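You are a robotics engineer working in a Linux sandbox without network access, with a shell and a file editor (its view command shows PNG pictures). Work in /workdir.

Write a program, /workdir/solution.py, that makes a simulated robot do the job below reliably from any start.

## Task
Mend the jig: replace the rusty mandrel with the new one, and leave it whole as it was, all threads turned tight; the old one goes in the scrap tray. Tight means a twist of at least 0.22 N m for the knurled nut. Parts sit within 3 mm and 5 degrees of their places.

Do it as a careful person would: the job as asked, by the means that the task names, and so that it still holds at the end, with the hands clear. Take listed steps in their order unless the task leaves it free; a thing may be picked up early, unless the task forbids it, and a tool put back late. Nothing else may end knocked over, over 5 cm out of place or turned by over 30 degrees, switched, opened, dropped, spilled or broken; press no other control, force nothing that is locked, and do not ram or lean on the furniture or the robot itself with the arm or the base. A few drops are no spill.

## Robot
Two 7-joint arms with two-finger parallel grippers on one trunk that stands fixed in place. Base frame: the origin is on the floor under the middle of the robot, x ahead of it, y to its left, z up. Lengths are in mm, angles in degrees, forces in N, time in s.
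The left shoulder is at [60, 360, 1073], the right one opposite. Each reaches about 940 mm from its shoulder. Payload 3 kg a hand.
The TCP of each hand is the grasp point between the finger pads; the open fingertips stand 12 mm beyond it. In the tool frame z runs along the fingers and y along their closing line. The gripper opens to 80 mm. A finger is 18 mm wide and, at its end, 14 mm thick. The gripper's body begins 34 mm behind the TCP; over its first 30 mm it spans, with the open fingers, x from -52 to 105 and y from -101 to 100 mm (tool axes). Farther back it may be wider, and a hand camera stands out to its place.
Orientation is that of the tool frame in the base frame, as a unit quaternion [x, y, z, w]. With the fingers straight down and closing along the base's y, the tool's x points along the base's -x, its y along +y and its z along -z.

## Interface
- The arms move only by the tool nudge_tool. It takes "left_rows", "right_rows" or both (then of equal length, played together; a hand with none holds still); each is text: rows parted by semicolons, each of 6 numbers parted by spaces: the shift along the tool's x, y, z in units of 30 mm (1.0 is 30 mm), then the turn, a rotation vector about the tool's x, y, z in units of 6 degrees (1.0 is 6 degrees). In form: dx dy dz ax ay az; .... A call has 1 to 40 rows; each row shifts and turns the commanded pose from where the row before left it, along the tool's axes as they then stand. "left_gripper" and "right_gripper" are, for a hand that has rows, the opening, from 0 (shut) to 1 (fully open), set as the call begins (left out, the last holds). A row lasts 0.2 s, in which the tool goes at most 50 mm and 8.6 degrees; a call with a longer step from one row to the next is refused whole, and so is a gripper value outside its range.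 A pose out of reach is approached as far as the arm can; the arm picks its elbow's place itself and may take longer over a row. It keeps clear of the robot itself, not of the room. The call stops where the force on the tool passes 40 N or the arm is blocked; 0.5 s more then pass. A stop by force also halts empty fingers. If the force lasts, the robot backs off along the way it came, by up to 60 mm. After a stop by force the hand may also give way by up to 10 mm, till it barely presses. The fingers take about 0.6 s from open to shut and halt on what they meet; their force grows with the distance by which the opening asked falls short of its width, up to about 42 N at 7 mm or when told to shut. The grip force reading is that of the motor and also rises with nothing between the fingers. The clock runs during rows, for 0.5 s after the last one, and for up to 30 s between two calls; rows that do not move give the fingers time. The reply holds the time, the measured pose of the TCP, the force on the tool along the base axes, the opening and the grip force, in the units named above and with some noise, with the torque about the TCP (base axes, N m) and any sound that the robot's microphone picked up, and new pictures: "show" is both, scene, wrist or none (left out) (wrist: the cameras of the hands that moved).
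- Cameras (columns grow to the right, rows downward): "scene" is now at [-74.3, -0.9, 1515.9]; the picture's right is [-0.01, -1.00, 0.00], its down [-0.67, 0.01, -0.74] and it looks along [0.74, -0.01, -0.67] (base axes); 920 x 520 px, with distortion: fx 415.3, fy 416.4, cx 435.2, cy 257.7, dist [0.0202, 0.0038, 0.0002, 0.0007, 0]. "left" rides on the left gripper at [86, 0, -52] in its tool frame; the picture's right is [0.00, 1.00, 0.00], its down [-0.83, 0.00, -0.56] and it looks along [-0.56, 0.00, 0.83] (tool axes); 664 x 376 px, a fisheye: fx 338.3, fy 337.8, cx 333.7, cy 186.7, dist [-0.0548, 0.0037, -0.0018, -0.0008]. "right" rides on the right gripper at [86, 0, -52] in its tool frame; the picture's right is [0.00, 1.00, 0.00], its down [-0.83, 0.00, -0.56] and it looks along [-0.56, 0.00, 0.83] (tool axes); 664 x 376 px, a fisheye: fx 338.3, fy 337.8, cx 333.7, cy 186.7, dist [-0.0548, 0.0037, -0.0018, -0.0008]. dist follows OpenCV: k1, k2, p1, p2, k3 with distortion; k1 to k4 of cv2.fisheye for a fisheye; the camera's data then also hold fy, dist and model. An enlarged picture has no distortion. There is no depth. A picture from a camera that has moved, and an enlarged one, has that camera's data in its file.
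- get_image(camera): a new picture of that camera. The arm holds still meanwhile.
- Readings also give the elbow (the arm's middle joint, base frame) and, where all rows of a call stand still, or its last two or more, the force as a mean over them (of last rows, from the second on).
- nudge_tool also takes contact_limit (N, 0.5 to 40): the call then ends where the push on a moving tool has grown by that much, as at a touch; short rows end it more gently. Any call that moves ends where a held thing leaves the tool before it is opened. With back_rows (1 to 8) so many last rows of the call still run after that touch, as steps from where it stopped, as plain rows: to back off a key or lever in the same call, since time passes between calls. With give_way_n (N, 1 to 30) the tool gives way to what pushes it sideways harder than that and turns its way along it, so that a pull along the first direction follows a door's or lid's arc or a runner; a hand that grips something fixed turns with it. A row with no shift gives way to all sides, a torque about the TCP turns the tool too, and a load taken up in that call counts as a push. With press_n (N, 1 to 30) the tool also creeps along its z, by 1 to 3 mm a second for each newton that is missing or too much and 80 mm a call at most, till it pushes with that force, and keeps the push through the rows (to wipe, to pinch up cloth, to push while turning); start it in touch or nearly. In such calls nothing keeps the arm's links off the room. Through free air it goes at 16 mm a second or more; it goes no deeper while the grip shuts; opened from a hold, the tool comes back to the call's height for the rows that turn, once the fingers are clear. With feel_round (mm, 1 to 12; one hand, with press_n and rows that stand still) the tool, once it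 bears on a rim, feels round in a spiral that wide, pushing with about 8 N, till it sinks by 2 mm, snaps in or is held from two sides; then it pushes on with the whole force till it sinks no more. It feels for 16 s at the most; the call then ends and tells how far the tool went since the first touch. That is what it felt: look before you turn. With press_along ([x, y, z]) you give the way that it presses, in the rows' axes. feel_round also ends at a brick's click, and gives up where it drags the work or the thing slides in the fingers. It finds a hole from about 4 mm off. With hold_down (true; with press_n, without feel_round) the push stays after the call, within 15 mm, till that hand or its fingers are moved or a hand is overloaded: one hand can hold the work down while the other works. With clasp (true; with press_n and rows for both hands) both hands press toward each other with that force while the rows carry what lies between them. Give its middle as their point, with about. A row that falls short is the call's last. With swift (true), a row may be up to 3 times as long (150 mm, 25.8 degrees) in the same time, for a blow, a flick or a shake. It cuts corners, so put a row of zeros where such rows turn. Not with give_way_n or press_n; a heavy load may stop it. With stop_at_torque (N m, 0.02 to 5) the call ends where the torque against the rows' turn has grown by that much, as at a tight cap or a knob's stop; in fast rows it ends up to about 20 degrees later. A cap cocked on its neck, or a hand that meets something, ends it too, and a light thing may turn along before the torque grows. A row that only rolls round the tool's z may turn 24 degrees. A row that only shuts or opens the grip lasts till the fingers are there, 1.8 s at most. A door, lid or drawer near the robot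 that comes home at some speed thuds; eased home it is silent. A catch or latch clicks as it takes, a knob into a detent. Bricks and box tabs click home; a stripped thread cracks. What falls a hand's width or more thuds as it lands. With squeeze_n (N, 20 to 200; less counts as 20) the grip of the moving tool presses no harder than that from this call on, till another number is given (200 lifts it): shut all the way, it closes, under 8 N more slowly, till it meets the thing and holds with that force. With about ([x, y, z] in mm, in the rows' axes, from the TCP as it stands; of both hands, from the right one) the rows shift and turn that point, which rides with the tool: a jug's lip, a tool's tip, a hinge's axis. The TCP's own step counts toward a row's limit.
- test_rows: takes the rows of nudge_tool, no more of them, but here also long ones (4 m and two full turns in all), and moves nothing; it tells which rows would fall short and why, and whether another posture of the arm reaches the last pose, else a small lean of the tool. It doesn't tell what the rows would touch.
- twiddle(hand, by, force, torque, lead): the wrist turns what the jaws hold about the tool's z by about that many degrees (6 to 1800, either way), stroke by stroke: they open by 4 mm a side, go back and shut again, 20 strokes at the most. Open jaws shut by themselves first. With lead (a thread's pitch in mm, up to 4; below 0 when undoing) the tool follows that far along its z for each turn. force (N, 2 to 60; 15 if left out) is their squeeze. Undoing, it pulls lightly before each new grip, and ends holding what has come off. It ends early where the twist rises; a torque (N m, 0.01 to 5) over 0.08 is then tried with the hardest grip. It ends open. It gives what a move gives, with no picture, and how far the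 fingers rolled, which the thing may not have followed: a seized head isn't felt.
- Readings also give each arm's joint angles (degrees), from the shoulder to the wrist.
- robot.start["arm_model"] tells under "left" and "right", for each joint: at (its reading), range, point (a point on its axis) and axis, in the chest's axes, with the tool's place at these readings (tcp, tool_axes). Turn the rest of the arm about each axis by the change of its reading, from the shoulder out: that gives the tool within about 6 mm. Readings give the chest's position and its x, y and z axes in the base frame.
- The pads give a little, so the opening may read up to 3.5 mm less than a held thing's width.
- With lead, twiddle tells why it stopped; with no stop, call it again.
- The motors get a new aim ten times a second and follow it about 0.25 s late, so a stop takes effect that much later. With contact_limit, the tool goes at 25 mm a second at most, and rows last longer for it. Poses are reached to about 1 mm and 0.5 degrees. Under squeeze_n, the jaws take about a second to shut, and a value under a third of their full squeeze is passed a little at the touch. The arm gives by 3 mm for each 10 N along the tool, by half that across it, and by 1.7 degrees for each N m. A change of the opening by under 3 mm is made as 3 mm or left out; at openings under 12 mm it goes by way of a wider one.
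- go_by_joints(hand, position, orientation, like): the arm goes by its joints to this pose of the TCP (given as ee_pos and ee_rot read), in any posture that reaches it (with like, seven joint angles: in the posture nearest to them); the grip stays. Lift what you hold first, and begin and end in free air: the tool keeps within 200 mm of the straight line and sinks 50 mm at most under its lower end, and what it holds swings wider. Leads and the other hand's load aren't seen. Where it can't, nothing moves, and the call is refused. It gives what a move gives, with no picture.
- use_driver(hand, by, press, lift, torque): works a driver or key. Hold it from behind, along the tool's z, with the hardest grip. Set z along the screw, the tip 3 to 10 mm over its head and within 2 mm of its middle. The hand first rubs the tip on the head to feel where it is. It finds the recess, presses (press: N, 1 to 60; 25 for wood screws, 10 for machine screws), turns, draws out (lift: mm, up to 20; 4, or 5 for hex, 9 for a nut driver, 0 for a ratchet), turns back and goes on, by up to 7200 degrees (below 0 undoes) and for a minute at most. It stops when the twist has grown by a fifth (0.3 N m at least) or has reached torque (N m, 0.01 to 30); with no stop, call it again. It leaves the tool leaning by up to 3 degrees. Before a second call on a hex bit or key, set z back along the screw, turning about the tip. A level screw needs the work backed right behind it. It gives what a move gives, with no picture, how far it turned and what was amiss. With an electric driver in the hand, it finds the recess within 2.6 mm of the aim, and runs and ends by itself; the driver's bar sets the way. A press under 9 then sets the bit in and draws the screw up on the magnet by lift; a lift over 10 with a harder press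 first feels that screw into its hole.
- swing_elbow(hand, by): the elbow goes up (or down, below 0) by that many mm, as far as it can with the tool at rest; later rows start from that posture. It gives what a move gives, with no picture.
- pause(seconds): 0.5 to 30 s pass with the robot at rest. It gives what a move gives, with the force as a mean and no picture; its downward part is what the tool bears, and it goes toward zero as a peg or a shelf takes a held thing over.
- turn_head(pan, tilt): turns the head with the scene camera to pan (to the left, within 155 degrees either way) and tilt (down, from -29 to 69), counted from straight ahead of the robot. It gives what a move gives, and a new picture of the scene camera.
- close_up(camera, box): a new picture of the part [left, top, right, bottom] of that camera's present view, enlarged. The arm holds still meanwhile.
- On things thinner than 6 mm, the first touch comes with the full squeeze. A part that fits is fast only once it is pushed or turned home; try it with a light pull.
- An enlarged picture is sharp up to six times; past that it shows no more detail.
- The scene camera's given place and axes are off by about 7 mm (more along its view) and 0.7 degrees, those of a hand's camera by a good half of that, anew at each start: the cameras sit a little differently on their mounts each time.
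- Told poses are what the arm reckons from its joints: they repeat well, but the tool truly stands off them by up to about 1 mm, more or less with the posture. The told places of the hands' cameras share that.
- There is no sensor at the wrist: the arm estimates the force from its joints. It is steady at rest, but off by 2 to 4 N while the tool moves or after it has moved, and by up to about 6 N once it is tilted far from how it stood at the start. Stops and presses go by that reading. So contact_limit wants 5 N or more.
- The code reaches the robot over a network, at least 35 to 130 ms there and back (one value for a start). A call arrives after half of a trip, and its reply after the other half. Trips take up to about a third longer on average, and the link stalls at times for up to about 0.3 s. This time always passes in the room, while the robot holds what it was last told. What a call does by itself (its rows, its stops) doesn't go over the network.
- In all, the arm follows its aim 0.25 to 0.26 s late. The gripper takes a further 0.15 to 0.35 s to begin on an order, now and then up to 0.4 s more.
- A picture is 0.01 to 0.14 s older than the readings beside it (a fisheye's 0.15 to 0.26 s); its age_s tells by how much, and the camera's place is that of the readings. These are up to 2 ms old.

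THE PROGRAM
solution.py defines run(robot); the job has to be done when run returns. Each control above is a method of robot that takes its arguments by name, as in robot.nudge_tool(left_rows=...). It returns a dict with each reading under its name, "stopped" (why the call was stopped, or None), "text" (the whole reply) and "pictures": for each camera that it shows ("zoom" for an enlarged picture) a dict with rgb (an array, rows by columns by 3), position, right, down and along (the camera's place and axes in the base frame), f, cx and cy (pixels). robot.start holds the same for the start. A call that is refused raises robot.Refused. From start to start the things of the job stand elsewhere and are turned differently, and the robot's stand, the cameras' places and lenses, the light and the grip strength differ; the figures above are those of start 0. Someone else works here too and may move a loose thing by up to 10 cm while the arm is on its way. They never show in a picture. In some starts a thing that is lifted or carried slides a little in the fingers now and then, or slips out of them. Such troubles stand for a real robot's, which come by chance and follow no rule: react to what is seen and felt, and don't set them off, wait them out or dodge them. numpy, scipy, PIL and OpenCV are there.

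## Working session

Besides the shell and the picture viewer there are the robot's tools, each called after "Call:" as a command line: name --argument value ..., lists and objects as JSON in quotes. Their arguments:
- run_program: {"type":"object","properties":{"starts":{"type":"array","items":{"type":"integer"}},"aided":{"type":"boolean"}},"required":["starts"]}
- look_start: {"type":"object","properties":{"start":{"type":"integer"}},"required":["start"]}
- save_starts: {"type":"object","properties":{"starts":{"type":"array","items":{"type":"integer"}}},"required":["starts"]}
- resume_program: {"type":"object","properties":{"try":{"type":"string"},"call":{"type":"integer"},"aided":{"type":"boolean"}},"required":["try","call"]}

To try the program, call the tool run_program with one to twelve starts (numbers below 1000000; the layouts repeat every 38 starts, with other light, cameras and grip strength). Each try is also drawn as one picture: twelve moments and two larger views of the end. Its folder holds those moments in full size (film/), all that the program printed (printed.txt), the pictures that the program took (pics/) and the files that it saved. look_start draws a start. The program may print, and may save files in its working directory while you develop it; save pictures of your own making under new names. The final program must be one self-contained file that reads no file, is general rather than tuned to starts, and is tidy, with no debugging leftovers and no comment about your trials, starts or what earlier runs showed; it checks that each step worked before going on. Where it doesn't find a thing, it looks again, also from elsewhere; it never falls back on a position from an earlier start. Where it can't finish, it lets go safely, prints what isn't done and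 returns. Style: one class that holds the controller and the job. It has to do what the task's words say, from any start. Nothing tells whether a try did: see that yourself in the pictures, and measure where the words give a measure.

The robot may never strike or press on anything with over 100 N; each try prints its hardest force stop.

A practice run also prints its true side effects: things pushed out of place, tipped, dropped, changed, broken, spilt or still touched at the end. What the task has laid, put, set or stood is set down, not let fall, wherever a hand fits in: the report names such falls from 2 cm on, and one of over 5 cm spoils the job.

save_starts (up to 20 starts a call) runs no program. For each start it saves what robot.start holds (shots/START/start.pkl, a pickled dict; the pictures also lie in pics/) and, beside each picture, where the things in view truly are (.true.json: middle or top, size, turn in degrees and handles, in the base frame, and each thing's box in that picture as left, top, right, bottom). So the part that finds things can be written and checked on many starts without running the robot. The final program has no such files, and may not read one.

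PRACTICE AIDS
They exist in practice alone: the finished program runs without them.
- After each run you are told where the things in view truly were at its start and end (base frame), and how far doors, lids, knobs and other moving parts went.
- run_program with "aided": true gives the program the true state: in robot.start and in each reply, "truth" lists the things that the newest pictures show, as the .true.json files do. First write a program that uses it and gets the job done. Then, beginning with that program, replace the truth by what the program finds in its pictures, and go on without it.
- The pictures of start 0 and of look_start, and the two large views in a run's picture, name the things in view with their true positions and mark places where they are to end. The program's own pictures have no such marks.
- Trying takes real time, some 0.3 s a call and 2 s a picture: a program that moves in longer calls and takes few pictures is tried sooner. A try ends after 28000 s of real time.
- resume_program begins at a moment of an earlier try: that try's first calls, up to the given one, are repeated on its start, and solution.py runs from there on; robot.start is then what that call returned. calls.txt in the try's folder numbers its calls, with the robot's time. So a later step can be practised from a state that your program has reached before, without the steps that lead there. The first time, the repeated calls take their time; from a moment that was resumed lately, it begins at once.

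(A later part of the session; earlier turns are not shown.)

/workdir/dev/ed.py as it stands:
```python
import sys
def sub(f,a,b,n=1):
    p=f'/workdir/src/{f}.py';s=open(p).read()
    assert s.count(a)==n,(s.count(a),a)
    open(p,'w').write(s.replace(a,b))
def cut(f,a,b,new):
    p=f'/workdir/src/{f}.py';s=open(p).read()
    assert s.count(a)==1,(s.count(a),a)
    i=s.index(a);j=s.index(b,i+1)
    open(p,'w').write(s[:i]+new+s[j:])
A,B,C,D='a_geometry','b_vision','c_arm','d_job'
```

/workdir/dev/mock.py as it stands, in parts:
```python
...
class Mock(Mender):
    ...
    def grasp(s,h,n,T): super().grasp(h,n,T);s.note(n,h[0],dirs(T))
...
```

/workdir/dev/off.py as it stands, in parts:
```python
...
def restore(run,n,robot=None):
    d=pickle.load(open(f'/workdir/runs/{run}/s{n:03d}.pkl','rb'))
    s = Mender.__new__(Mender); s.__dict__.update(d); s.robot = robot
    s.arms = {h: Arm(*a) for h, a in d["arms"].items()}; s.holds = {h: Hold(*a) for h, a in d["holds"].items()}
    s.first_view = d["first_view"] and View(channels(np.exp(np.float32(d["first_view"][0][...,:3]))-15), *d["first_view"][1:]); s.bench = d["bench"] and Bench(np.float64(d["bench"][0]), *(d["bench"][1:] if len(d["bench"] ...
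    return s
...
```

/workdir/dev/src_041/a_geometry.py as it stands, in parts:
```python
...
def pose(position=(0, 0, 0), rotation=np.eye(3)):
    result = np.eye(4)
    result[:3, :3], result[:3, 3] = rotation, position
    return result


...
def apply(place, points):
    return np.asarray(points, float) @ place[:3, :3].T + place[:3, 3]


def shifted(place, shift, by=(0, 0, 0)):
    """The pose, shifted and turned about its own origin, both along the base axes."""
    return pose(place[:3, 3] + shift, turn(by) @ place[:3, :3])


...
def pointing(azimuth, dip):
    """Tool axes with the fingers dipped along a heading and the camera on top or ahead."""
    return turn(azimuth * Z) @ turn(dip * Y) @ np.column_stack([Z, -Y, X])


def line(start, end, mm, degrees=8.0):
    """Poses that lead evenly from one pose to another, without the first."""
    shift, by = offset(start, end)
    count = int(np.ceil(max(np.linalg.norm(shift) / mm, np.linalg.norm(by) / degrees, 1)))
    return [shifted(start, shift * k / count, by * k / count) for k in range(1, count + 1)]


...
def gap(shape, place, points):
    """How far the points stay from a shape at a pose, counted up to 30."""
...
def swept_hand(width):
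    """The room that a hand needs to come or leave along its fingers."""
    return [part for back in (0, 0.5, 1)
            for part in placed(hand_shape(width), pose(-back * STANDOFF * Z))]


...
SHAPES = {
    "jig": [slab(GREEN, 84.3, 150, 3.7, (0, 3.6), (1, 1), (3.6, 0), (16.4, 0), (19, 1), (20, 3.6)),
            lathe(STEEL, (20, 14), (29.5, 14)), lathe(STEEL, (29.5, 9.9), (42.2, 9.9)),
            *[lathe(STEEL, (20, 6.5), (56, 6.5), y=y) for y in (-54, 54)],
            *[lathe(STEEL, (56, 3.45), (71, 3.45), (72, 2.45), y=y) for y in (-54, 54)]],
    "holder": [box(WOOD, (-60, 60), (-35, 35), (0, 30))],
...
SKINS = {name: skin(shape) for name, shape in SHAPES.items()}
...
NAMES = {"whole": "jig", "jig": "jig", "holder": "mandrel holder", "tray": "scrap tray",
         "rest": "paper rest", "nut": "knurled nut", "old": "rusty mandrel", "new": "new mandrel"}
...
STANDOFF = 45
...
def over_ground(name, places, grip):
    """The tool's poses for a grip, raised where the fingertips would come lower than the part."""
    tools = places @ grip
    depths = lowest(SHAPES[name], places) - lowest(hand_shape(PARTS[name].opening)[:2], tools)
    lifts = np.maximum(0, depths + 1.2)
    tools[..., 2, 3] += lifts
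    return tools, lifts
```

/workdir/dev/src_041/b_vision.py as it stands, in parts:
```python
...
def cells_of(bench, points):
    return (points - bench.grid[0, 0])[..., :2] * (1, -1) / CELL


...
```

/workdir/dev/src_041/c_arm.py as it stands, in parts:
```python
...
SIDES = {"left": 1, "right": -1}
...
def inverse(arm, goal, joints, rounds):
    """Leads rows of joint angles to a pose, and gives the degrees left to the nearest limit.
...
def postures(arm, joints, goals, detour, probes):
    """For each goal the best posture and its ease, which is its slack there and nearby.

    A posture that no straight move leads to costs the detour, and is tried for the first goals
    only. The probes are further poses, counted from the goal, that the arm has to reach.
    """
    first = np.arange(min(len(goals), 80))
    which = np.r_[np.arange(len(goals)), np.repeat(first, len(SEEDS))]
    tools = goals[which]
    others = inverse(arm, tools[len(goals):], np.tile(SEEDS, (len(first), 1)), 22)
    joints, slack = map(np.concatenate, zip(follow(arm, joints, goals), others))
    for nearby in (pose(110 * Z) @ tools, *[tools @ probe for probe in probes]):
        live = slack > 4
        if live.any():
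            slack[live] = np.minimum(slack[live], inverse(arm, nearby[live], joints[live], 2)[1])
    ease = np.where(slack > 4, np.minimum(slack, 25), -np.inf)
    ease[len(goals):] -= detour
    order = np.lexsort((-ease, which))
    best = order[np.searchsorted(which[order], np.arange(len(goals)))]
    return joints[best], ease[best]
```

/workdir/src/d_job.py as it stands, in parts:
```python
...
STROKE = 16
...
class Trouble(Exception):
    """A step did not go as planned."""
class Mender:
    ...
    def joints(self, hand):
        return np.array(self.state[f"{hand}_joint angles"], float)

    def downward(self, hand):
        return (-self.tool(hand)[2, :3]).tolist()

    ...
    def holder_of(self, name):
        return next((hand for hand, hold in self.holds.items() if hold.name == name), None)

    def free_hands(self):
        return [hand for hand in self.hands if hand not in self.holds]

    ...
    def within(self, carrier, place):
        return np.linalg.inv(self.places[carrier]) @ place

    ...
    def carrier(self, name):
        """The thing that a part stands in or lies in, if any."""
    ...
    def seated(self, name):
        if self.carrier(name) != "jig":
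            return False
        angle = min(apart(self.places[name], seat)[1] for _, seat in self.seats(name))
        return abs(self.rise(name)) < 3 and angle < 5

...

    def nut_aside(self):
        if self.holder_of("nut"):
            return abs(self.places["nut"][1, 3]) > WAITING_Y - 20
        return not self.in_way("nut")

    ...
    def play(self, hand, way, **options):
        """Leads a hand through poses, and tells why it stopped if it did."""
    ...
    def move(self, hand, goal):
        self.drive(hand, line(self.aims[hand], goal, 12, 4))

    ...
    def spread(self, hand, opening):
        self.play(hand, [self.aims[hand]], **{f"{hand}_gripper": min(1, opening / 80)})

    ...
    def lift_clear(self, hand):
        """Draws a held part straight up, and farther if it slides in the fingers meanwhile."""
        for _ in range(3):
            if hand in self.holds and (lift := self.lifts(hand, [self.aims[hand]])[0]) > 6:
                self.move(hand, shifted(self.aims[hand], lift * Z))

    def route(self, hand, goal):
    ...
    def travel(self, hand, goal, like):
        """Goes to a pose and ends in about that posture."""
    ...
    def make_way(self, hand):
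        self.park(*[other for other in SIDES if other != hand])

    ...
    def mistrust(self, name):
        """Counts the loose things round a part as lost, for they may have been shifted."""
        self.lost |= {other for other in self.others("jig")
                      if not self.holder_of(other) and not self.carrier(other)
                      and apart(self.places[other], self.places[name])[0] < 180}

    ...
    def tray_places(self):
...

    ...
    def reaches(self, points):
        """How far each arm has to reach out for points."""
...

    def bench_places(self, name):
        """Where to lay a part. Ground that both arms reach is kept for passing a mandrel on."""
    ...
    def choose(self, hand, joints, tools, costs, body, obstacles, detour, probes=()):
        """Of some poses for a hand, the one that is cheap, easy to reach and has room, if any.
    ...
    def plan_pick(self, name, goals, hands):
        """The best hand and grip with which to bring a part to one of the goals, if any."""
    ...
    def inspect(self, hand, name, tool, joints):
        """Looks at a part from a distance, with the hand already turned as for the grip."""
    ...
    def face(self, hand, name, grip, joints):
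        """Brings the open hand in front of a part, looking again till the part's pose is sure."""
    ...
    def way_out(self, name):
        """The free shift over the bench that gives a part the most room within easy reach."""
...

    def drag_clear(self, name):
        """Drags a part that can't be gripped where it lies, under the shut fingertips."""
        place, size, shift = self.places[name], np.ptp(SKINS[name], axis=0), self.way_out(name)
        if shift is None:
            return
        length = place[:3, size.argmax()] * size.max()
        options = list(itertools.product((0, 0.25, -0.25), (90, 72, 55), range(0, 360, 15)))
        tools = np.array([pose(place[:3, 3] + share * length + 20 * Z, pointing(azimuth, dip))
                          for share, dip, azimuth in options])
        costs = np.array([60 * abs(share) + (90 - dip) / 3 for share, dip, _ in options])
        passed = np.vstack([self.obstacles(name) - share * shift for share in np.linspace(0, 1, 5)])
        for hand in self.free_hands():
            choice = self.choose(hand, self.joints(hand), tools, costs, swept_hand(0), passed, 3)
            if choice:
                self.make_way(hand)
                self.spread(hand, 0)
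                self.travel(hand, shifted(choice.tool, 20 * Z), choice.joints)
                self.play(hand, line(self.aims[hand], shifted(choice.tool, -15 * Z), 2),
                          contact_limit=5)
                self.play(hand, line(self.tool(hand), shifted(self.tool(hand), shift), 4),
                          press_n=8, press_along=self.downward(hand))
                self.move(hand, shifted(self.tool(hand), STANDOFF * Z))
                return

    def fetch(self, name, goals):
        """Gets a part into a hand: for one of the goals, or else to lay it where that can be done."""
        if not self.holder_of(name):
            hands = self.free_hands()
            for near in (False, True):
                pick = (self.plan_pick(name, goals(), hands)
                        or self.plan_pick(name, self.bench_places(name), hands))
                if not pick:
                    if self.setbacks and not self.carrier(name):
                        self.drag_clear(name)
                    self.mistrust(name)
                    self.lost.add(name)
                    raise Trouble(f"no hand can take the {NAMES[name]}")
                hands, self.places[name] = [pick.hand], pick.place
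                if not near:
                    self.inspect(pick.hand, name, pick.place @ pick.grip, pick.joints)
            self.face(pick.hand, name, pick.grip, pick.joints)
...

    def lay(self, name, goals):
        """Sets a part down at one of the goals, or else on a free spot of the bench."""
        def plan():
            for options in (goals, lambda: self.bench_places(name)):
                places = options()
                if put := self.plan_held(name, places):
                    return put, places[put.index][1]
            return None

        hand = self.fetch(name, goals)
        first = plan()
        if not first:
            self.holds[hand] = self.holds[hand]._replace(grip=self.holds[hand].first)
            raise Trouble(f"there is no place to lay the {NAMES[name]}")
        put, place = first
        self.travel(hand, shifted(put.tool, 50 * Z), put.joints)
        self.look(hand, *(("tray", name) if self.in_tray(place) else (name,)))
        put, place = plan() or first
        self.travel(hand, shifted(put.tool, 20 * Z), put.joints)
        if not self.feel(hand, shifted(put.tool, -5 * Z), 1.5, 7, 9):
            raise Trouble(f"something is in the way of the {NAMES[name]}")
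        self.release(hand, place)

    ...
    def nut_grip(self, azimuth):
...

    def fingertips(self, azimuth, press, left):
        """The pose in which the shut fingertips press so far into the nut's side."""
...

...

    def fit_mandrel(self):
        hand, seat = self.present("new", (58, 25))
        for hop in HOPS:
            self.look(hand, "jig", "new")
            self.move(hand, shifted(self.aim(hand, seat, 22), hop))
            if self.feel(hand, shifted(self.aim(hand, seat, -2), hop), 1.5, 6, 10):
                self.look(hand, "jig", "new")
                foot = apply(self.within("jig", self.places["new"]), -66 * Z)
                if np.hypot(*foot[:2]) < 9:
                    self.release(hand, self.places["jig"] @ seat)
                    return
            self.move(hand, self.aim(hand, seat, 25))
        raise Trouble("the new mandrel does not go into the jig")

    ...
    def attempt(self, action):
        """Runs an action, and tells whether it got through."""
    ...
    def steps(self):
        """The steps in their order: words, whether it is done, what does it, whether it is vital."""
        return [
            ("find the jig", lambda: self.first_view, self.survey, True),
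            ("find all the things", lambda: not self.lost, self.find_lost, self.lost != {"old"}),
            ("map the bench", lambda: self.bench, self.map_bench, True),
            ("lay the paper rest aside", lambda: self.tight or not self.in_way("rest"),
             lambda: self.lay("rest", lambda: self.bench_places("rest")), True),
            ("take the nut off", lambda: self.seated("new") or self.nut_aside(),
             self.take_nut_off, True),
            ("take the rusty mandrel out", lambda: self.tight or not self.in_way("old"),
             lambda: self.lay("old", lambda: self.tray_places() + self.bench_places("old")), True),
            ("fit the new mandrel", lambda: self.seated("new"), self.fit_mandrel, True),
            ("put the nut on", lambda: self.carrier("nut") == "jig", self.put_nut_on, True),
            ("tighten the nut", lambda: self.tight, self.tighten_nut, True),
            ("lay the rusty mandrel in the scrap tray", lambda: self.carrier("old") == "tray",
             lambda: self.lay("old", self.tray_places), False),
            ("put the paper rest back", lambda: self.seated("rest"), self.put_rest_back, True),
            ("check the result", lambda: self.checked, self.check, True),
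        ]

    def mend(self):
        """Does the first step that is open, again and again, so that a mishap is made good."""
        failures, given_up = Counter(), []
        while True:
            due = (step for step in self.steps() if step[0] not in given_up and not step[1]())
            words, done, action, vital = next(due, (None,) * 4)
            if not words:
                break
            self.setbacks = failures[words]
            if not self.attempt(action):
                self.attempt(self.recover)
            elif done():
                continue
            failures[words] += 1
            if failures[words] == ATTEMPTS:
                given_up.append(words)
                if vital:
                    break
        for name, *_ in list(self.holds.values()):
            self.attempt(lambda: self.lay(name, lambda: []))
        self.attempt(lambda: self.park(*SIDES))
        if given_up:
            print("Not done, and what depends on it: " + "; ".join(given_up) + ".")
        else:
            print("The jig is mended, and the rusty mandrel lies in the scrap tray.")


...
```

```bash
cd /workdir && cat > /tmp/t3.py <<'E'
exec(open('/workdir/dev/off.py').read())
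m=restore('046_start69',635)
print({k:v[:3,3] for k,v in m.places.items()},m.lost,m.setbacks)
print('axis',m.places['old'][:3,2],'way',m.way_out('old'))
place,obstacles=m.places['old'],m.obstacles('old')
print('gap',gap(SHAPES['old'],place,obstacles))
im=np.dstack([m.bench.free*120+np.uint8(m.bench.ground>0)*60]*3).astype(np.uint8)
for p in cells_of(m.bench,obstacles): cv2.circle(im,tuple(int(x) for x in p),1,(0,0,255),-1)
for p in cells_of(m.bench,apply(place,SKINS['old'])): cv2.circle(im,tuple(int(x) for x in p),1,(0,255,0),-1)
v=m.first_view;raw=np.clip(np.exp(v.image[...,:3])-15,0,255).astype(np.uint8)[:,:,::-1]
raw=cv2.resize(raw,(int(raw.shape[1]*540/raw.shape[0]),540))
cv2.imwrite('/tmp/d.jpg',np.hstack([im,raw]))
E
OMP_NUM_THREADS=1 python /tmp/t3.py
```

```text
{'jig': array([734.6, -27.9, 719.7]), 'rest': array([ 686.6, -138.3,  726. ]), 'nut': array([735. , -27.8, 763.5]), 'old': array([863. , -43. , 727.8]), 'holder': array([ 724.7, -271.8,  719.3]), 'tray': array([764.3, 200. , 719.3]), 'new': array([735.2, -28.1, 810.7])} set() 1
axis [-0.4 -0.9 -0. ] way [ -60.  -103.9    0. ]
gap 30.0
```

View /tmp/d.jpg

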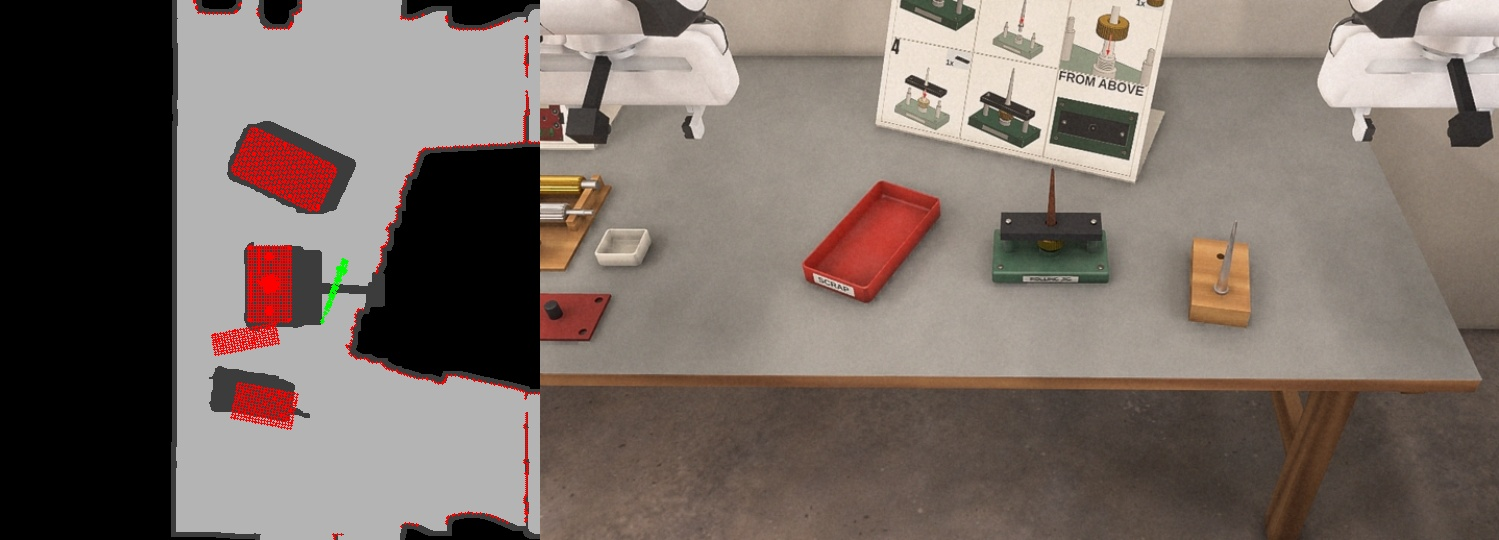

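```bash
cd /workdir && cat > /tmp/t4.py <<'E'
exec(open('/workdir/dev/off.py').read())
m=restore('046_start69',635);name='old'
place, size, shift = m.places[name], np.ptp(SKINS[name], axis=0), m.way_out(name)
length = place[:3, size.argmax()] * size.max()
for shares in ((0,.25,-.25),(0,.35,-.35)):
  for part in (1,.5,.25,0):
    options = list(itertools.product(shares, (90, 72, 55), range(0, 360, 15)))
    tools = np.array([pose(place[:3, 3] + share * length + 20 * Z, pointing(azimuth, dip)) for share, dip, azimuth in options])
    costs = np.array([60 * abs(share) + (90 - dip) / 3 for share, dip, _ in options])
    passed = np.vstack([m.obstacles(name) - share * shift*part for share in np.linspace(0, 1, 5)])
    rooms=np.array([gap(swept_hand(0),t,passed) for t in tools]);o=np.argsort(-rooms)[:4]
    print(shares,part,[(options[k],round(rooms[k])) for k in o])
    for hand in SIDES:
        c=m.choose(hand,m.joints(hand),tools,costs,swept_hand(0),passed,3)
        print('   ',hand,c and (round(c.score),options[c.index]))
E
OMP_NUM_THREADS=1 python /tmp/t4.py
```

```text
(0, 0.25, -0.25) 1 [((0.25, 90, 180), 2), ((0.25, 90, 165), 2), ((0.25, 90, 135), 0), ((0, 90, 165), -1)]
    left None
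    right None
(0, 0.25, -0.25) 0.5 [((0, 90, 150), 6), ((-0.25, 90, 150), 5), ((-0.25, 90, 165), 4), ((0.25, 90, 180), 2)]
    left None
    right None
(0, 0.25, -0.25) 0.25 [((-0.25, 90, 150), 13), ((-0.25, 90, 165), 11), ((-0.25, 90, 345), 9), ((-0.25, 72, 345), 9)]
    left None
    right None
(0, 0.25, -0.25) 0 [((-0.25, 72, 330), 20), ((-0.25, 90, 165), 18), ((-0.25, 72, 345), 14), ((-0.25, 90, 345), 14)]
    left None
    right (6, (0, 55, 15))
(0, 0.35, -0.35) 1 [((0.35, 90, 180), 9), ((-0.35, 90, 150), 1), ((0.35, 90, 165), 0), ((0, 90, 165), -1)]
    left None
    right None
(0, 0.35, -0.35) 0.5 [((-0.35, 90, 150), 12), ((0, 90, 150), 6), ((-0.35, 90, 165), 6), ((0.35, 90, 180), 3)]
    left None
    right None
(0, 0.35, -0.35) 0.25 [((-0.35, 90, 165), 16), ((-0.35, 90, 150), 13), ((0, 90, 150), 7), ((0, 90, 165), 6)]
    left None
    right None
(0, 0.35, -0.35) 0 [((-0.35, 72, 330), 18), ((-0.35, 90, 165), 16), ((-0.35, 55, 345), 14), ((0, 72, 0), 13)]
    left None
    right (3, (0, 55, 15))
```

```bash
cd /workdir && cat > /tmp/t4.py <<'E'
exec(open('/workdir/dev/off.py').read())
m=restore('046_start69',635);name='old'
place, size = m.places[name], np.ptp(SKINS[name], axis=0)
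length = place[:3, size.argmax()] * size.max()
obstacles=m.obstacles(name)
options = list(itertools.product((0,.3,-.3), (90, 72, 55, 40), range(0, 360, 15)))
tools = np.array([pose(place[:3, 3] + share * length + 20 * Z, pointing(azimuth, dip)) for share, dip, azimuth in options])
rooms=np.array([gap(swept_hand(0),t,obstacles) for t in tools])
for hand in SIDES:
    ok=np.flatnonzero(rooms>0)
    j,e=postures(m.arms[hand],m.joints(hand),tools[ok],3,())
    print(hand,[(options[k],round(rooms[k]),round(x)) for k,x in zip(ok,e) if x>0])
E
OMP_NUM_THREADS=1 python /tmp/t4.py
```

```text
left []
right [((0, 55, 15), 2, 16), ((0.3, 72, 15), 1, 20)]
```

```bash
cd /workdir && cat > /tmp/t4.py <<'E'
exec(open('/workdir/dev/off.py').read())
m=restore('046_start69',635);name='old'
m.lost|={'new','nut','rest'}
place, size, shift = m.places[name], np.ptp(SKINS[name], axis=0), m.way_out(name)
length = place[:3, size.argmax()] * size.max()
print(shift, m.plan_pick('old',m.tray_places()+m.bench_places('old'),list(SIDES)))
options = list(itertools.product((0,.3,-.3), (90, 72, 55), range(0, 360, 15)))
tools = np.array([pose(place[:3, 3] + share * length + 20 * Z, pointing(azimuth, dip)) for share, dip, azimuth in options])
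for part in (1,.5,.25):
  passed = np.vstack([m.obstacles(name) - share * shift*part for share in np.linspace(0, 1, 5)])
  rooms=np.array([gap(swept_hand(0),t,passed) for t in tools])
  for hand in SIDES:
    ok=np.flatnonzero(rooms>0)
    j,e=postures(m.arms[hand],m.joints(hand),tools[ok],3,())
    print(part,hand,[(options[k],round(rooms[k]),round(x)) for k,x in zip(ok,e) if x>0])
E
OMP_NUM_THREADS=1 python /tmp/t4.py
```

```text
[ -60.  -103.9    0. ] None
1 left []
1 right [((0.3, 55, 330), 0, 21), ((0.3, 55, 345), 3, 25)]
0.5 left []
0.5 right [((0, 55, 0), 1, 17), ((0, 55, 15), 5, 16), ((0, 55, 345), 1, 7), ((0.3, 55, 0), 3, 19), ((0.3, 55, 330), 0, 21), ((0.3, 55, 345), 0, 25)]
0.25 left []
0.25 right [((0, 55, 0), 5, 17), ((0, 55, 15), 5, 16), ((0, 55, 345), 4, 7), ((0.3, 55, 0), 3, 19), ((0.3, 55, 15), 4, 15), ((0.3, 55, 330), 4, 21), ((0.3, 55, 345), 3, 25)]
```

```bash
cd /workdir && python - <<'E'
exec(open('dev/ed.py').read())
sub(C,'''    only. The probes are further poses, counted from the goal, that the arm has to reach.''',
'''    only. The probes are moves in the base frame that the arm has to be able to make from there.''')
sub(C,'''    for nearby in (pose(110 * Z) @ tools, *[tools @ probe for probe in probes]):
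        live = slack > 4
        if live.any():
            slack[live] = np.minimum(slack[live], inverse(arm, nearby[live], joints[live], 2)[1])
''','''    for probe in (pose(110 * Z), *probes):
        if (live := slack > 4).any():
            nearby = inverse(arm, probe @ tools[live], joints[live], 2)[1]
            slack[live] = np.minimum(slack[live], nearby)
''')
cut(D,"    def drag_clear(self, name):","    def lay(self, name, goals):",'''    def drag_clear(self, name):
        """Drags a part that can't be gripped where it lies, under the shut fingertips."""
        place, size, way = self.places[name], np.ptp(SKINS[name], axis=0), self.way_out(name)
        length, obstacles = place[:3, size.argmax()] * size.max(), self.obstacles(name)
        options = list(itertools.product((0, 0.3, -0.3), (90, 72, 55), range(0, 360, 15)))
        tools = np.array([pose(place[:3, 3] + share * length + 20 * Z, pointing(azimuth, dip))
                          for share, dip, azimuth in options])
        costs = np.array([50 * abs(share) + (90 - dip) / 3 for share, dip, _ in options])
        shifts = [] if way is None else [way, way / 2]
        for shift, hand in itertools.product(shifts, self.free_hands()):
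            passed = np.vstack([obstacles - share * shift for share in np.linspace(0, 1, 5)])
            choice = self.choose(hand, self.joints(hand), tools, costs, swept_hand(0), passed, 3,
                                 [pose(shift)])
            if choice:
                self.make_way(hand)
                self.spread(hand, 0)
                self.travel(hand, shifted(choice.tool, 20 * Z), choice.joints)
                self.play(hand, line(self.aims[hand], shifted(choice.tool, -15 * Z), 2),
                          contact_limit=5)
                self.play(hand, line(self.tool(hand), shifted(self.tool(hand), shift), 4),
                          press_n=8, press_along=self.downward(hand))
                self.move(hand, shifted(self.tool(hand), STANDOFF * Z))
                return

    def empty_hands(self):
        for hold in list(self.holds.values()):
            self.lay(hold.name, lambda: [])

    def pick_for(self, name, goals, hands):
        """A grip for one of the goals, or else for the bench. Failing both, it prepares a retry."""
        pick = (self.plan_pick(name, goals(), hands)
                or self.plan_pick(name, self.bench_places(name), hands))
        if pick:
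            return pick
        if self.setbacks > 1:
            self.empty_hands()
        if self.setbacks and not self.carrier(name):
            self.drag_clear(name)
        self.mistrust(name)
        self.lost.add(name)
        raise Trouble(f"no hand can take the {NAMES[name]}")

    def fetch(self, name, goals):
        """Gets a part into a hand, which then has the room to itself, and tells which it is."""
        if not self.holder_of(name):
            pick = self.pick_for(name, goals, self.free_hands())
            self.places[name] = pick.place
            self.inspect(pick.hand, name, pick.place @ pick.grip, pick.joints)
            _, hand, self.places[name], grip, joints = self.pick_for(name, goals, [pick.hand])
            self.face(hand, name, grip, joints)
            tool = over_ground(name, self.places[name], grip)[0]
            self.grasp(hand, name, tool)
            self.hold(hand, name, self.within(name, tool))
        self.make_way(self.holder_of(name))
        return self.holder_of(name)

''')
sub(D,'''        for name, *_ in list(self.holds.values()):
            self.attempt(lambda: self.lay(name, lambda: []))
''','''        self.attempt(self.empty_hands)
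''')
sub(D,'''        for hand in self.free_hands():
            choice = self.choose(hand, self.joints(hand), np.array([*map(self.nut_grip, azimuths)]),
                                 0.2 * np.abs(azimuths + STROKE / 2), body,
                                 self.obstacles("nut", "old" if self.seated("old") else "new"
                                                if self.seated("new") else None), 3, grips[1:])
''','''        tools = np.array([self.nut_grip(azimuth) for azimuth in azimuths])
        obstacles = self.obstacles("nut", *filter(self.seated, ("old", "new")))
        for hand in self.free_hands():
            choice = self.choose(hand, self.joints(hand), tools, 0.2 * abs(azimuths + STROKE / 2),
                                 body, obstacles, 3, [self.nut_grip(STROKE) @ back])
''')
sub(D,'''            ("fit the new mandrel",''','''            ("keep the rusty mandrel within reach",
             lambda: self.seated("new") or self.within_reach("old"), self.lay_old_aside, False),
            ("fit the new mandrel",''')
sub(D,'''             lambda: self.lay("old", lambda: self.tray_places() + self.bench_places("old")), True),
''','''             self.lay_old_aside, True),
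''')
sub(D,'''    def fit_mandrel(self):''','''    def lay_old_aside(self):
        """Lays the rusty mandrel in the tray, or on the bench till a hand is free to do that."""
        self.lay("old", lambda: self.tray_places() + self.bench_places("old"))

    def fit_mandrel(self):''')
sub(D,'''    def nut_aside(self):''','''    def within_reach(self, name):
        """Whether a part is put away, or lies where an arm can take it from above."""
        return (name in self.lost or self.carrier(name) == "tray"
                or self.reaches(self.places[name][None, :3, 3]).min() < 790)

    def nut_aside(self):''')
E
cat dev/mock.py | head -80
```

```text
"""Kinematic stand-in for the robot, to test planning without pictures."""
import sys,pickle,time,io,contextlib,os
sys.path.insert(0,'/workdir/dev')
exec(''.join(open(f'/workdir/src/{n}.py').read() for n in('a_geometry','b_vision','c_arm','d_job')))
with contextlib.redirect_stdout(io.StringIO()): from lay import L
np.set_printoptions(precision=0,suppress=True,linewidth=170)
JIT=np.array(eval(os.environ.get('JIT','0,0,0')),float)
class Fake:
    class Refused(Exception): pass
    def __init__(s,n):
        s.start=pickle.load(open(f'/workdir/shots/{n}/start.pkl','rb'));s.st={k:v for k,v in s.start.items()};s.st['text']='';s.st['stopped']=None
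        s.arms={h:arm_of(s.start,h) for h in SIDES};s.m=None;s.sw=0;s.minslack=99;s.verbose=False
    def T(s,h): return pose(s.st[h+'_ee_pos'],Rotation.from_quat(s.st[h+'_ee_rot']).as_matrix())
    def way(s,h,rows,check=True):
        T=s.T(h);q=np.array(s.st[h+'_joint angles'],float)[None];out=[]
        for r in rows.split(';'):
            v=np.array(r.split(),float)
            if check: assert np.linalg.norm(v[:3])*30<=50 and np.linalg.norm(v[3:])*6<=8.6,v
            T=T@pose(v[:3]*30,turn(v[3:]*6));q,sl=inverse(s.arms[h],T,q,1 if check else 3);out.append((T,q[0],sl[0]))
        assert len(out)<=40
        return out
    def put(s,h,T,q):
        s.st[h+'_ee_pos']=T[:3,3];s.st[h+'_ee_rot']=Rotation.from_matrix(T[:3,:3]).as_quat();s.st[h+'_joint angles']=q
    def nudge_tool(s,**k):
        h='left' if 'left_rows' in k else 'right';w=s.way(h,k[h+'_rows']);s.st['time_s']+=.2*len(w)+.6
        for T,q,sl in w:
            if sl<-99: break
            s.put(h,T,q);s.minslack=min(s.minslack,sl)
        if h+'_gripper' in k:
            g=k[h+'_gripper']*80
            if g==0:
                p=s.T(h)[:3,3];n=min(PARTS,key=lambda n:np.linalg.norm(apply(s.m.places[n],SKINS[n])-p,axis=1).mean() if 0 else min(np.linalg.norm(apply(s.m.places[n],gr[:3,3])-p) for _,gr in PARTS[n].grips));g=np.mean(PARTS[n].widths)
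            s.st[h+'_grip_width']=g
        if 'feel_round' in k: s.put(h,shifted(s.T(h),-18*Z),s.st[h+'_joint angles'])
        return s.st
    def test_rows(s,**k):
        h='left' if 'left_rows' in k else 'right'
        return {'text':'every row is in reach' if min(x[2] for x in s.way(h,k[h+'_rows'],False))>=-99 else 'short'}
    def go_by_joints(s,hand,position,orientation,like):
        T=pose(position,Rotation.from_quat(orientation).as_matrix());q,sl=inverse(s.arms[hand],T,np.array([like],float),30)
        if sl[0]<-99: raise s.Refused('no posture')
        s.put(hand,T,q[0]);s.sw+=1;s.st['time_s']+=4
        if hand in s.m.holds: s.m.note('SWITCH-HELD')
        return s.st
    def swing_elbow(s,hand,by):
        q=np.array(s.st[hand+'_joint angles'],float)[None];s.put(hand,s.T(hand),inverse(s.arms[hand],s.T(hand),q,30)[0][0]);return s.st
    def pause(s,seconds): s.st['time_s']+=seconds;return s.st
def dirs(T): z=T[:3,2];return 'az%d dip%d up%d'%(np.degrees(np.arctan2(z[1],z[0])),np.degrees(np.arcsin(-z[2])),100*T[2,0])
class Mock(Mender):
    def note(s,*a): s.notes.append(' '.join(map(str,a)))
    def setup(s,n):
        s.notes=[];s.n=n;s.robot.m=s;s.looks=0;s.hook=None
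    def survey(s):
        T=L[s.n];J=pose(np.r_[(T.get('knurled nut') or T['paper rest'])['centre'][:2],720]+JIT);s.park(*SIDES)
        s.places={'jig':J,**{k:J@pose(SEATS[k]*Z) for k in('rest','nut','old')}}
        t=T['new mandrel'];s.places['new']=pose(t['centre']);d=heading(t['yaw']+90);d*=np.sign(d[0])
        s.places['holder']=pose(np.array(t['centre'])-78*Z+30*d,turn((t['yaw']+90)*Z))
        t=T.get('scrap tray') or dict(centre=J[:3,3]+(20,260,15),yaw=-90);s.places['tray']=pose(np.array(t['centre'])-15*Z,turn((t['yaw']+90)*Z))
        s.doubts={k:doubt_of(1,1,1,1) for k in s.places};s.first_view=True;s.overlook(J[:3,3],'left')
    def map_bench(s):
        J=s.places['jig'][:3,3];t=np.arange(0,1080,CELL);grid=J*(1,0,1)+(-540,540,0)+t[None,:,None]*X-t[:,None,None]*Y
        free=(grid[...,0]>J[0]-188)&(grid[...,0]<J[0]+165)&(grid[...,1]<480)&(grid[...,1]>-530)
        w=[(J[0]+165,J[1]+y,720+z) for y in range(-70,300,8) for z in range(10,260,20)]+[(x,485,720+z) for x in range(560,900,8) for z in range(10,260,20)]
        s.bench=Bench(grid,np.uint8(free),np.uint8(free),np.array(w,float))
    def check_camera(s,h): pass
    def look(s,hand,*names): s.looks+=1;s.call('pause',seconds=.7)
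    def roll(s,hand,az,sense,count):
        super().roll(hand,az,sense,1);s.places['nut']=shifted(s.places['nut'],((6 if sense>0 else 0)-s.rise('nut'))*Z);s.robot.st['time_s']+=count*1.7
    def resists(s,h,a,e): super().resists(h,a,e);return True
    def check(s): s.park(*SIDES);s.checked=True
    def face_nut(s): r=super().face_nut();s.note('nut',r[0][0],r[1]);return r
    def grasp(s,h,n,T): super().grasp(h,n,T);s.note(n,h[0],dirs(T))
    def release(s,h,p):
        n=s.holds[h].name;s.note('->',(p[:2,3]-s.places['jig'][:2,3]).astype(int),dirs(s.tool(h)) if n in('old','rest') else '','|');super().release(h,p)
def trial(n):
    t=time.time();r=Fake(n);m=Mock(r);m.setup(n);o=io.StringIO()
    with contextlib.redirect_stdout(o): m.mend()
    print(n,'%ds cpu %ds sw %d slack %d looks %d:'%(r.st['time_s'],time.time()-t,r.sw,r.minslack,m.looks),*(m.notes if os.environ.get('V') else [x for x in m.notes if 'SWITCH' in x]),o.getvalue().replace('The jig is mended, and the rusty mandrel lies in the scrap tray.\n','').replace('\n',' / '),flush=True)
if __name__=='__main__':
    for n in map(int,sys.argv[1:]): trial(n)
```

```bash
cd /workdir && python - <<'E'
exec(open('dev/ed.py').read())
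sub(D,'''        self.attempt(self.empty_hands)
''','''        for _ in range(3):
            self.attempt(self.empty_hands)
            self.setbacks += 1
''')
E
export OMP_NUM_THREADS=1 V=1; (python dev/mock.py $(seq 0 18) > /tmp/m1.txt 2>&1 &) ; python dev/mock.py $(seq 19 37) > /tmp/m2.txt 2>&1; sleep 20; cat /tmp/m1.txt /tmp/m2.txt | sed 's/ up-\?[0-9]*//g; s/dip/d/g; s/\[ */[/g; s/  */ /g; s/ cpu [0-9]*s//; s/looks [0-9]*//' | cut -c1-250
```

```text
0 396s sw 5 slack 7 : rest l az-90 d68 -> [-92 298] az-119 d67 | nut l -8 nut l az-8 d20 old r az0 d5 -> [-156 74] az90 d81 | new r az75 d16 -> [0 0] | -> [0 0] | nut l -6 old l az-90 d89 -> [10 203] az-144 d89 | rest l az-120 d68 -> [0 0] az-89 d67 
1 388s sw 3 slack 3 : rest l az-90 d68 -> [-92 314] az-120 d67 | nut l -6 nut l az-6 d20 old r az0 d5 -> [-156 74] az90 d81 | new r az-24 d5 -> [0 0] | -> [0 0] | nut l -6 old l az-90 d89 -> [13 188] az-164 d89 | rest l az-120 d68 -> [0 0] az-89 d68 
2 422s sw 5 slack -4 : rest r az89 d68 -> [84 -182] az90 d68 | nut l -8 nut l az-8 d20 old r az0 d5 -> [-156 74] az90 d81 | new r az-10 d5 -> [0 0] | -> [0 0] | nut l -8 old l az-90 d89 -> [32 280] az-178 d89 | rest r az89 d68 -> [0 0] az90 d68 | 
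3 407s sw 4 slack 11 : rest r az89 d68 -> [-28 -326] az90 d68 | nut l -8 nut l az-8 d20 old r az0 d5 -> [-156 74] az90 d81 | new r az-14 d5 -> [0 0] | -> [0 0] | nut l -8 old l az-90 d89 -> [-12 244] az-176 d89 | rest r az89 d68 -> [0 0] az90 d68 | 
4 422s sw 4 slack 1 : rest r az89 d68 -> [-92 -180] az89 d68 | nut l -8 nut l az-8 d20 old r az-10 d5 -> [-108 172] az59 d81 | new r az29 d16 -> [0 0] | -> [0 0] | nut l -10 old l az59 d81 -> [88 173] az-6 d81 | rest r az89 d68 -> [0 0] az89 d68 | 
5 401s sw 3 slack -9 : rest r az89 d68 -> [-76 -182] az90 d68 | nut l -8 nut l az-8 d20 old r az0 d5 -> [-156 74] az90 d81 | new r az75 d16 -> [0 0] | -> [0 0] | nut l -8 old l az-90 d89 -> [14 235] az-24 d89 | rest r az89 d68 -> [0 0] az90 d67 | 
6 455s sw 10 slack 0 : rest r az89 d68 -> [-124 -212] az90 d68 | nut l -8 nut l az-8 d20 old r az-10 d5 -> [-108 172] az120 d81 | new r az-50 d16 -> [0 0] | -> [0 0] | nut l -10 old l az120 d81 -> [20 260] az179 d81 | rest r az89 d68 -> [0 0] az90 d6
7 412s sw 5 slack 10 : rest r az89 d68 -> [100 -198] az90 d68 | nut l -8 nut l az-8 d20 old r az0 d5 -> [-156 74] az90 d81 | new r az35 d16 -> [0 0] | -> [0 0] | nut l -8 old l az-90 d89 -> [-44 261] az179 d89 | rest r az89 d68 -> [0 0] az90 d67 | 
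8 400s sw 4 slack 11 : rest r az89 d68 -> [52 -198] az75 d68 | nut l -8 nut l az-8 d20 old r az0 d5 -> [-156 74] az90 d81 | new r az-19 d5 -> [0 0] | -> [0 0] | nut l -8 old l az-90 d89 -> [4 289] az-33 d89 | rest r az74 d68 -> [0 0] az90 d68 | 
9 389s sw 3 slack 6 : rest l az-90 d68 -> [-12 140] az0 d67 | nut l -8 nut l az-8 d20 old r az-10 d5 -> [-156 92] az90 d81 | new r az35 d16 -> [0 0] | -> [0 0] | nut l -10 old l az-90 d89 -> [31 279] az16 d89 | rest l az0 d68 -> [0 0] az-90 d68 | 
10 393s sw 4 slack -8 : rest l az-90 d68 -> [-92 -182] az-90 d68 | nut l -8 nut l az-8 d20 old r az0 d5 -> [-156 74] az90 d81 | new r az-24 d5 -> [0 0] | -> [0 0] | nut l -8 old l az-90 d89 -> [-23 202] az-26 d89 | rest l az-90 d68 -> [0 0] az-89 d68
11 401s sw 2 slack 13 : rest r az89 d68 -> [-92 -342] az89 d68 | nut l -8 nut l az-8 d20 old r az0 d5 -> [-156 74] az90 d81 | new r az-14 d5 -> [0 0] | -> [0 0] | nut l -8 old l az-90 d89 -> [-39 271] az-166 d89 | rest r az89 d68 -> [0 0] az90 d68 | 
12 395s sw 4 slack -2 : rest l az-90 d68 -> [-108 282] az-90 d67 | nut l -8 nut l az-8 d20 old r az0 d5 -> [-156 74] az90 d81 | new r az-19 d5 -> [0 0] | -> [0 0] | nut l -8 old l az-90 d89 -> [66 255] az-31 d89 | rest l az-90 d68 -> [0 0] az-90 d68 
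13 400s sw 6 slack -1 : rest l az-90 d68 -> [52 314] az-60 d67 | nut l -8 nut l az-8 d20 old r az0 d5 -> [-156 74] az90 d81 | new r az-24 d5 -> [0 0] | -> [0 0] | nut l -8 old l az-90 d89 -> [11 166] az-23 d89 | rest l az-60 d68 -> [0 0] az-90 d68 | 
14 397s sw 2 slack 7 : rest r az89 d68 -> [-76 -182] az90 d68 | nut l -8 nut l az-8 d20 old r az0 d5 -> [-156 74] az90 d81 | new r az35 d16 -> [0 0] | -> [0 0] | nut l -8 old l az-90 d89 -> [-66 235] az-14 d89 | rest r az89 d68 -> [0 0] az90 d68 | 
15 394s sw 4 slack -10 : rest l az-90 d68 -> [-124 -182] az-90 d67 | nut l -8 nut l az-8 d20 old r az0 d5 -> [-156 74] az90 d81 | new r az-35 d5 -> [0 0] | -> [0 0] | nut l -8 old l az-90 d89 -> [-9 297] az-157 d89 | rest l az-90 d68 -> [0 0] az-90 d
16 366s sw 4 slack -9 : rest l az-90 d68 -> [4 186] az-90 d68 | nut l -8 nut l az-8 d20 old r az0 d5 -> [-77 -135] az125 d81 | new r az-30 d5 -> [0 0] | -> [0 0] | nut l -8 rest l az-90 d68 -> [0 0] az-90 d68 | 
17 396s sw 3 slack 7 : rest l az-90 d68 -> [-108 -182] az-89 d67 | nut l -8 nut l az-8 d20 old r az0 d5 -> [-156 74] az90 d81 | new r az-55 d5 -> [0 0] | -> [0 0] | nut l -8 old l az-90 d89 -> [-47 291] az-148 d89 | rest r az89 d68 -> [0 0] az90 d68 
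18 390s sw 3 slack 4 : rest l az-90 d68 -> [-108 234] az-89 d67 | nut l -8 nut l az-8 d20 old r az0 d5 -> [-156 74] az90 d81 | new r az-24 d5 -> [0 0] | -> [0 0] | nut l -8 old l az-90 d89 -> [65 184] az-5 d89 | rest l az-90 d68 -> [0 0] az-90 d68 | 
19 398s sw 2 slack 11 : rest r az89 d68 -> [-76 -182] az90 d68 | nut l -8 nut l az-8 d20 old r az0 d5 -> [-156 -6] az90 d81 | new r az-35 d16 -> [0 0] | -> [0 0] | nut l -8 old l az-90 d89 -> [24 283] az-164 d89 | rest r az89 d68 -> [0 0] az90 d67 | 
20 395s sw 4 slack -10 : rest l az-90 d68 -> [20 348] az-90 d68 | nut l -8 nut l az-8 d20 old r az-10 d5 -> [-156 92] az90 d81 | new r az-35 d5 -> [0 0] | -> [0 0] | nut l -10 old l az-90 d89 -> [11 171] az-25 d89 | rest l az-90 d68 -> [0 0] az-90 d6
21 393s sw 2 slack 9 : rest r az89 d68 -> [-76 -182] az90 d68 | nut l -8 nut l az-8 d20 old r az0 d5 -> [-156 74] az90 d81 | new r az-30 d5 -> [0 0] | -> [0 0] | nut l -8 old l az-90 d89 -> [28 194] az-154 d89 | rest l az-90 d68 -> [0 0] az-90 d68 | 
22 397s sw 2 slack 15 : rest r az89 d68 -> [36 -196] az90 d68 | nut l -10 nut l az-10 d20 old r az-10 d5 -> [-156 92] az90 d81 | new r az-35 d5 -> [0 0] | -> [0 0] | nut l -10 old l az-90 d89 -> [-27 289] az-167 d89 | rest r az89 d68 -> [0 0] az90 d6
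23 392s sw 7 slack -1 : rest r az89 d68 -> [84 -180] az90 d68 | nut l -12 nut l az-12 d20 old r az-10 d5 -> [-30 153] az-4 d81 | new r az35 d5 -> [0 0] | -> [0 0] | nut l -12 rest r az89 d68 -> [0 0] az89 d68 | 
24 394s sw 4 slack -2 : rest l az-90 d68 -> [-108 -182] az-90 d68 | nut l -8 nut l az-8 d20 old r az0 d5 -> [-156 74] az90 d81 | new r az-35 d5 -> [0 0] | -> [0 0] | nut l -8 old l az-90 d89 -> [20 260] az179 d89 | rest l az-90 d68 -> [0 0] az-89 d68
25 402s sw 4 slack 1 : rest r az89 d68 -> [-76 -182] az90 d68 | nut l -8 nut l az-8 d20 old r az0 d5 -> [-156 74] az90 d81 | new r az75 d16 -> [0 0] | -> [0 0] | nut l -8 old l az-90 d89 -> [-39 252] az-6 d89 | rest r az89 d68 -> [0 0] az90 d68 | 
26 415s sw 6 slack -9 : rest r az89 d68 -> [84 -182] az90 d68 | nut l -8 nut l az-8 d20 old r az0 d5 -> [-156 74] az90 d81 | new r az-14 d5 -> [0 0] | -> [0 0] | nut l -8 old l az-90 d89 -> [20 260] az179 d89 | rest r az89 d68 -> [0 0] az89 d68 | 
27 404s sw 3 slack -2 : rest r az89 d68 -> [100 -214] az90 d68 | nut l -8 nut l az-8 d20 old r az0 d5 -> [-156 74] az90 d81 | new r az-50 d5 -> [0 0] | -> [0 0] | nut l -8 old l az-90 d89 -> [-14 235] az-146 d89 | rest r az89 d68 -> [0 0] az90 d68 | 
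28 395s sw 2 slack 2 : rest r az89 d68 -> [-92 -180] az90 d68 | nut l -8 nut l az-8 d20 old r az-10 d5 -> [-156 92] az90 d81 | new r az-19 d5 -> [0 0] | -> [0 0] | nut l -10 old l az-90 d89 -> [28 293] az0 d89 | rest r az89 d68 -> [0 0] az90 d67 | 
29 399s sw 2 slack 6 : rest r az89 d68 -> [-108 -228] az90 d68 | nut l -8 nut l az-8 d20 old r az-10 d5 -> [-156 92] az90 d81 | new r az-24 d5 -> [0 0] | -> [0 0] | nut l -10 old l az-90 d89 -> [-29 273] az-170 d89 | rest r az89 d68 -> [0 0] az90 d67
30 403s sw 3 slack -1 : rest r az89 d68 -> [68 -228] az75 d68 | nut l -8 nut l az-8 d20 old r az-10 d5 -> [-156 92] az90 d81 | new r az-30 d5 -> [0 0] | -> [0 0] | nut l -10 old l az-90 d89 -> [-30 246] az-148 d89 | rest r az74 d68 -> [0 0] az90 d67 
31 403s sw 4 slack 0 : rest r az89 d68 -> [84 -214] az90 d68 | nut l -8 nut l az-8 d20 old r az0 d5 -> [-156 74] az90 d81 | new r az-14 d5 -> [0 0] | -> [0 0] | nut l -8 old l az-90 d89 -> [25 233] az-24 d89 | rest r az89 d68 -> [0 0] az90 d68 | 
32 395s sw 2 slack 15 : rest r az89 d68 -> [-92 -180] az90 d68 | nut l -8 nut l az-8 d20 old r az-10 d16 -> [-108 172] az104 d70 | new r az-45 d16 -> [0 0] | -> [0 0] | nut l -10 old l az-75 d89 -> [28 238] az11 d89 | rest r az89 d68 -> [0 0] az90 d6
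33 404s sw 3 slack -2 : rest r az89 d68 -> [68 -182] az90 d68 | nut l -8 nut l az-8 d20 old r az0 d5 -> [-156 74] az90 d81 | new r az-10 d5 -> [0 0] | -> [0 0] | nut l -8 old l az-90 d89 -> [-17 286] az-160 d89 | rest r az89 d68 -> [0 0] az90 d67 | 
34 414s sw 5 slack 7 : rest l az-90 d68 -> [-60 268] az-90 d68 | nut l -8 nut l az-8 d20 old r az-10 d5 -> [-76 124] az-179 d81 | new r az-24 d5 -> [0 0] | -> [0 0] | nut l -10 old l az180 d81 -> [111 256] az-10 d81 | rest l az-90 d68 -> [0 0] az-90 
35 404s sw 3 slack -2 : rest r az89 d68 -> [68 -276] az75 d68 | nut l -8 nut l az-8 d20 old r az-10 d5 -> [-156 92] az90 d81 | new r az-30 d5 -> [0 0] | -> [0 0] | nut l -10 old l az-90 d89 -> [-38 234] az-164 d89 | rest r az74 d68 -> [0 0] az90 d67 
36 385s sw 2 slack 2 : rest l az-90 d68 -> [-76 364] az-135 d68 | nut l -8 nut l az-8 d20 old r az-10 d5 -> [-156 92] az90 d81 | new r az-19 d5 -> [0 0] | -> [0 0] | nut l -10 old l az-90 d89 -> [15 250] az-163 d89 | rest l az-135 d68 -> [0 0] az-89 
37 375s sw 4 slack -18 : rest l az-90 d68 -> [68 332] az-90 d68 | nut l -8 nut l az-8 d20 old r az-10 d5 -> [-17 182] az-12 d81 | new r az-19 d5 -> [0 0] | -> [0 0] | nut l -10 rest l az-90 d68 -> [0 0] az-89 d67 | 
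```

```bash
cd /workdir && awk 'length>100{print FILENAME":"FNR": "$0}' src/*.py; grep -rn "^#\|  # " src/*.py | wc -l
```

```text
src/a_geometry.py:106:     """Columns that tell how unit shifts along axes, and turns about them at a pivot, move a pose."""
src/c_arm.py:23:     """For rows of joint angles: the tool's poses, the joints' effects on it, the elbow's heights."""
src/d_job.py:249:             self.call("go_by_joints", hand=hand, position=tool[:3, 3].tolist(), like=joints.tolist(),
src/d_job.py:298:                       moves_about(view.eye[:3, 3], np.eye(3), place) * np.repeat(errors, 3), blockers)
src/d_job.py:341:             self.places[name] = pose(apply(self.places["holder"], seat[:3, 3]), level(place)[:3, :3])
src/d_job.py:350:             errors = moves_about(apply(tool, 3 * Z), axes, place) * (1.2, 0.5, down, 0.5, swing, 0.5)
src/d_job.py:481:                 if self.find(name, *square) and name in PARTS and self.carrier(name) in (None, "tray"):
src/d_job.py:618:             put = self.plan_put(hand, name, frame, np.linalg.inv(frame) @ pick.tool, pick.joints, goals)
src/d_job.py:981:             if not self.locate(view, name, [(self.places[name], np.sqrt(doubt_of(2, 1, 1, 1)))], 0.35):
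src/d_job.py:1008:         """The steps in their order: words, whether it is done, what does it, whether it is vital."""
32
```

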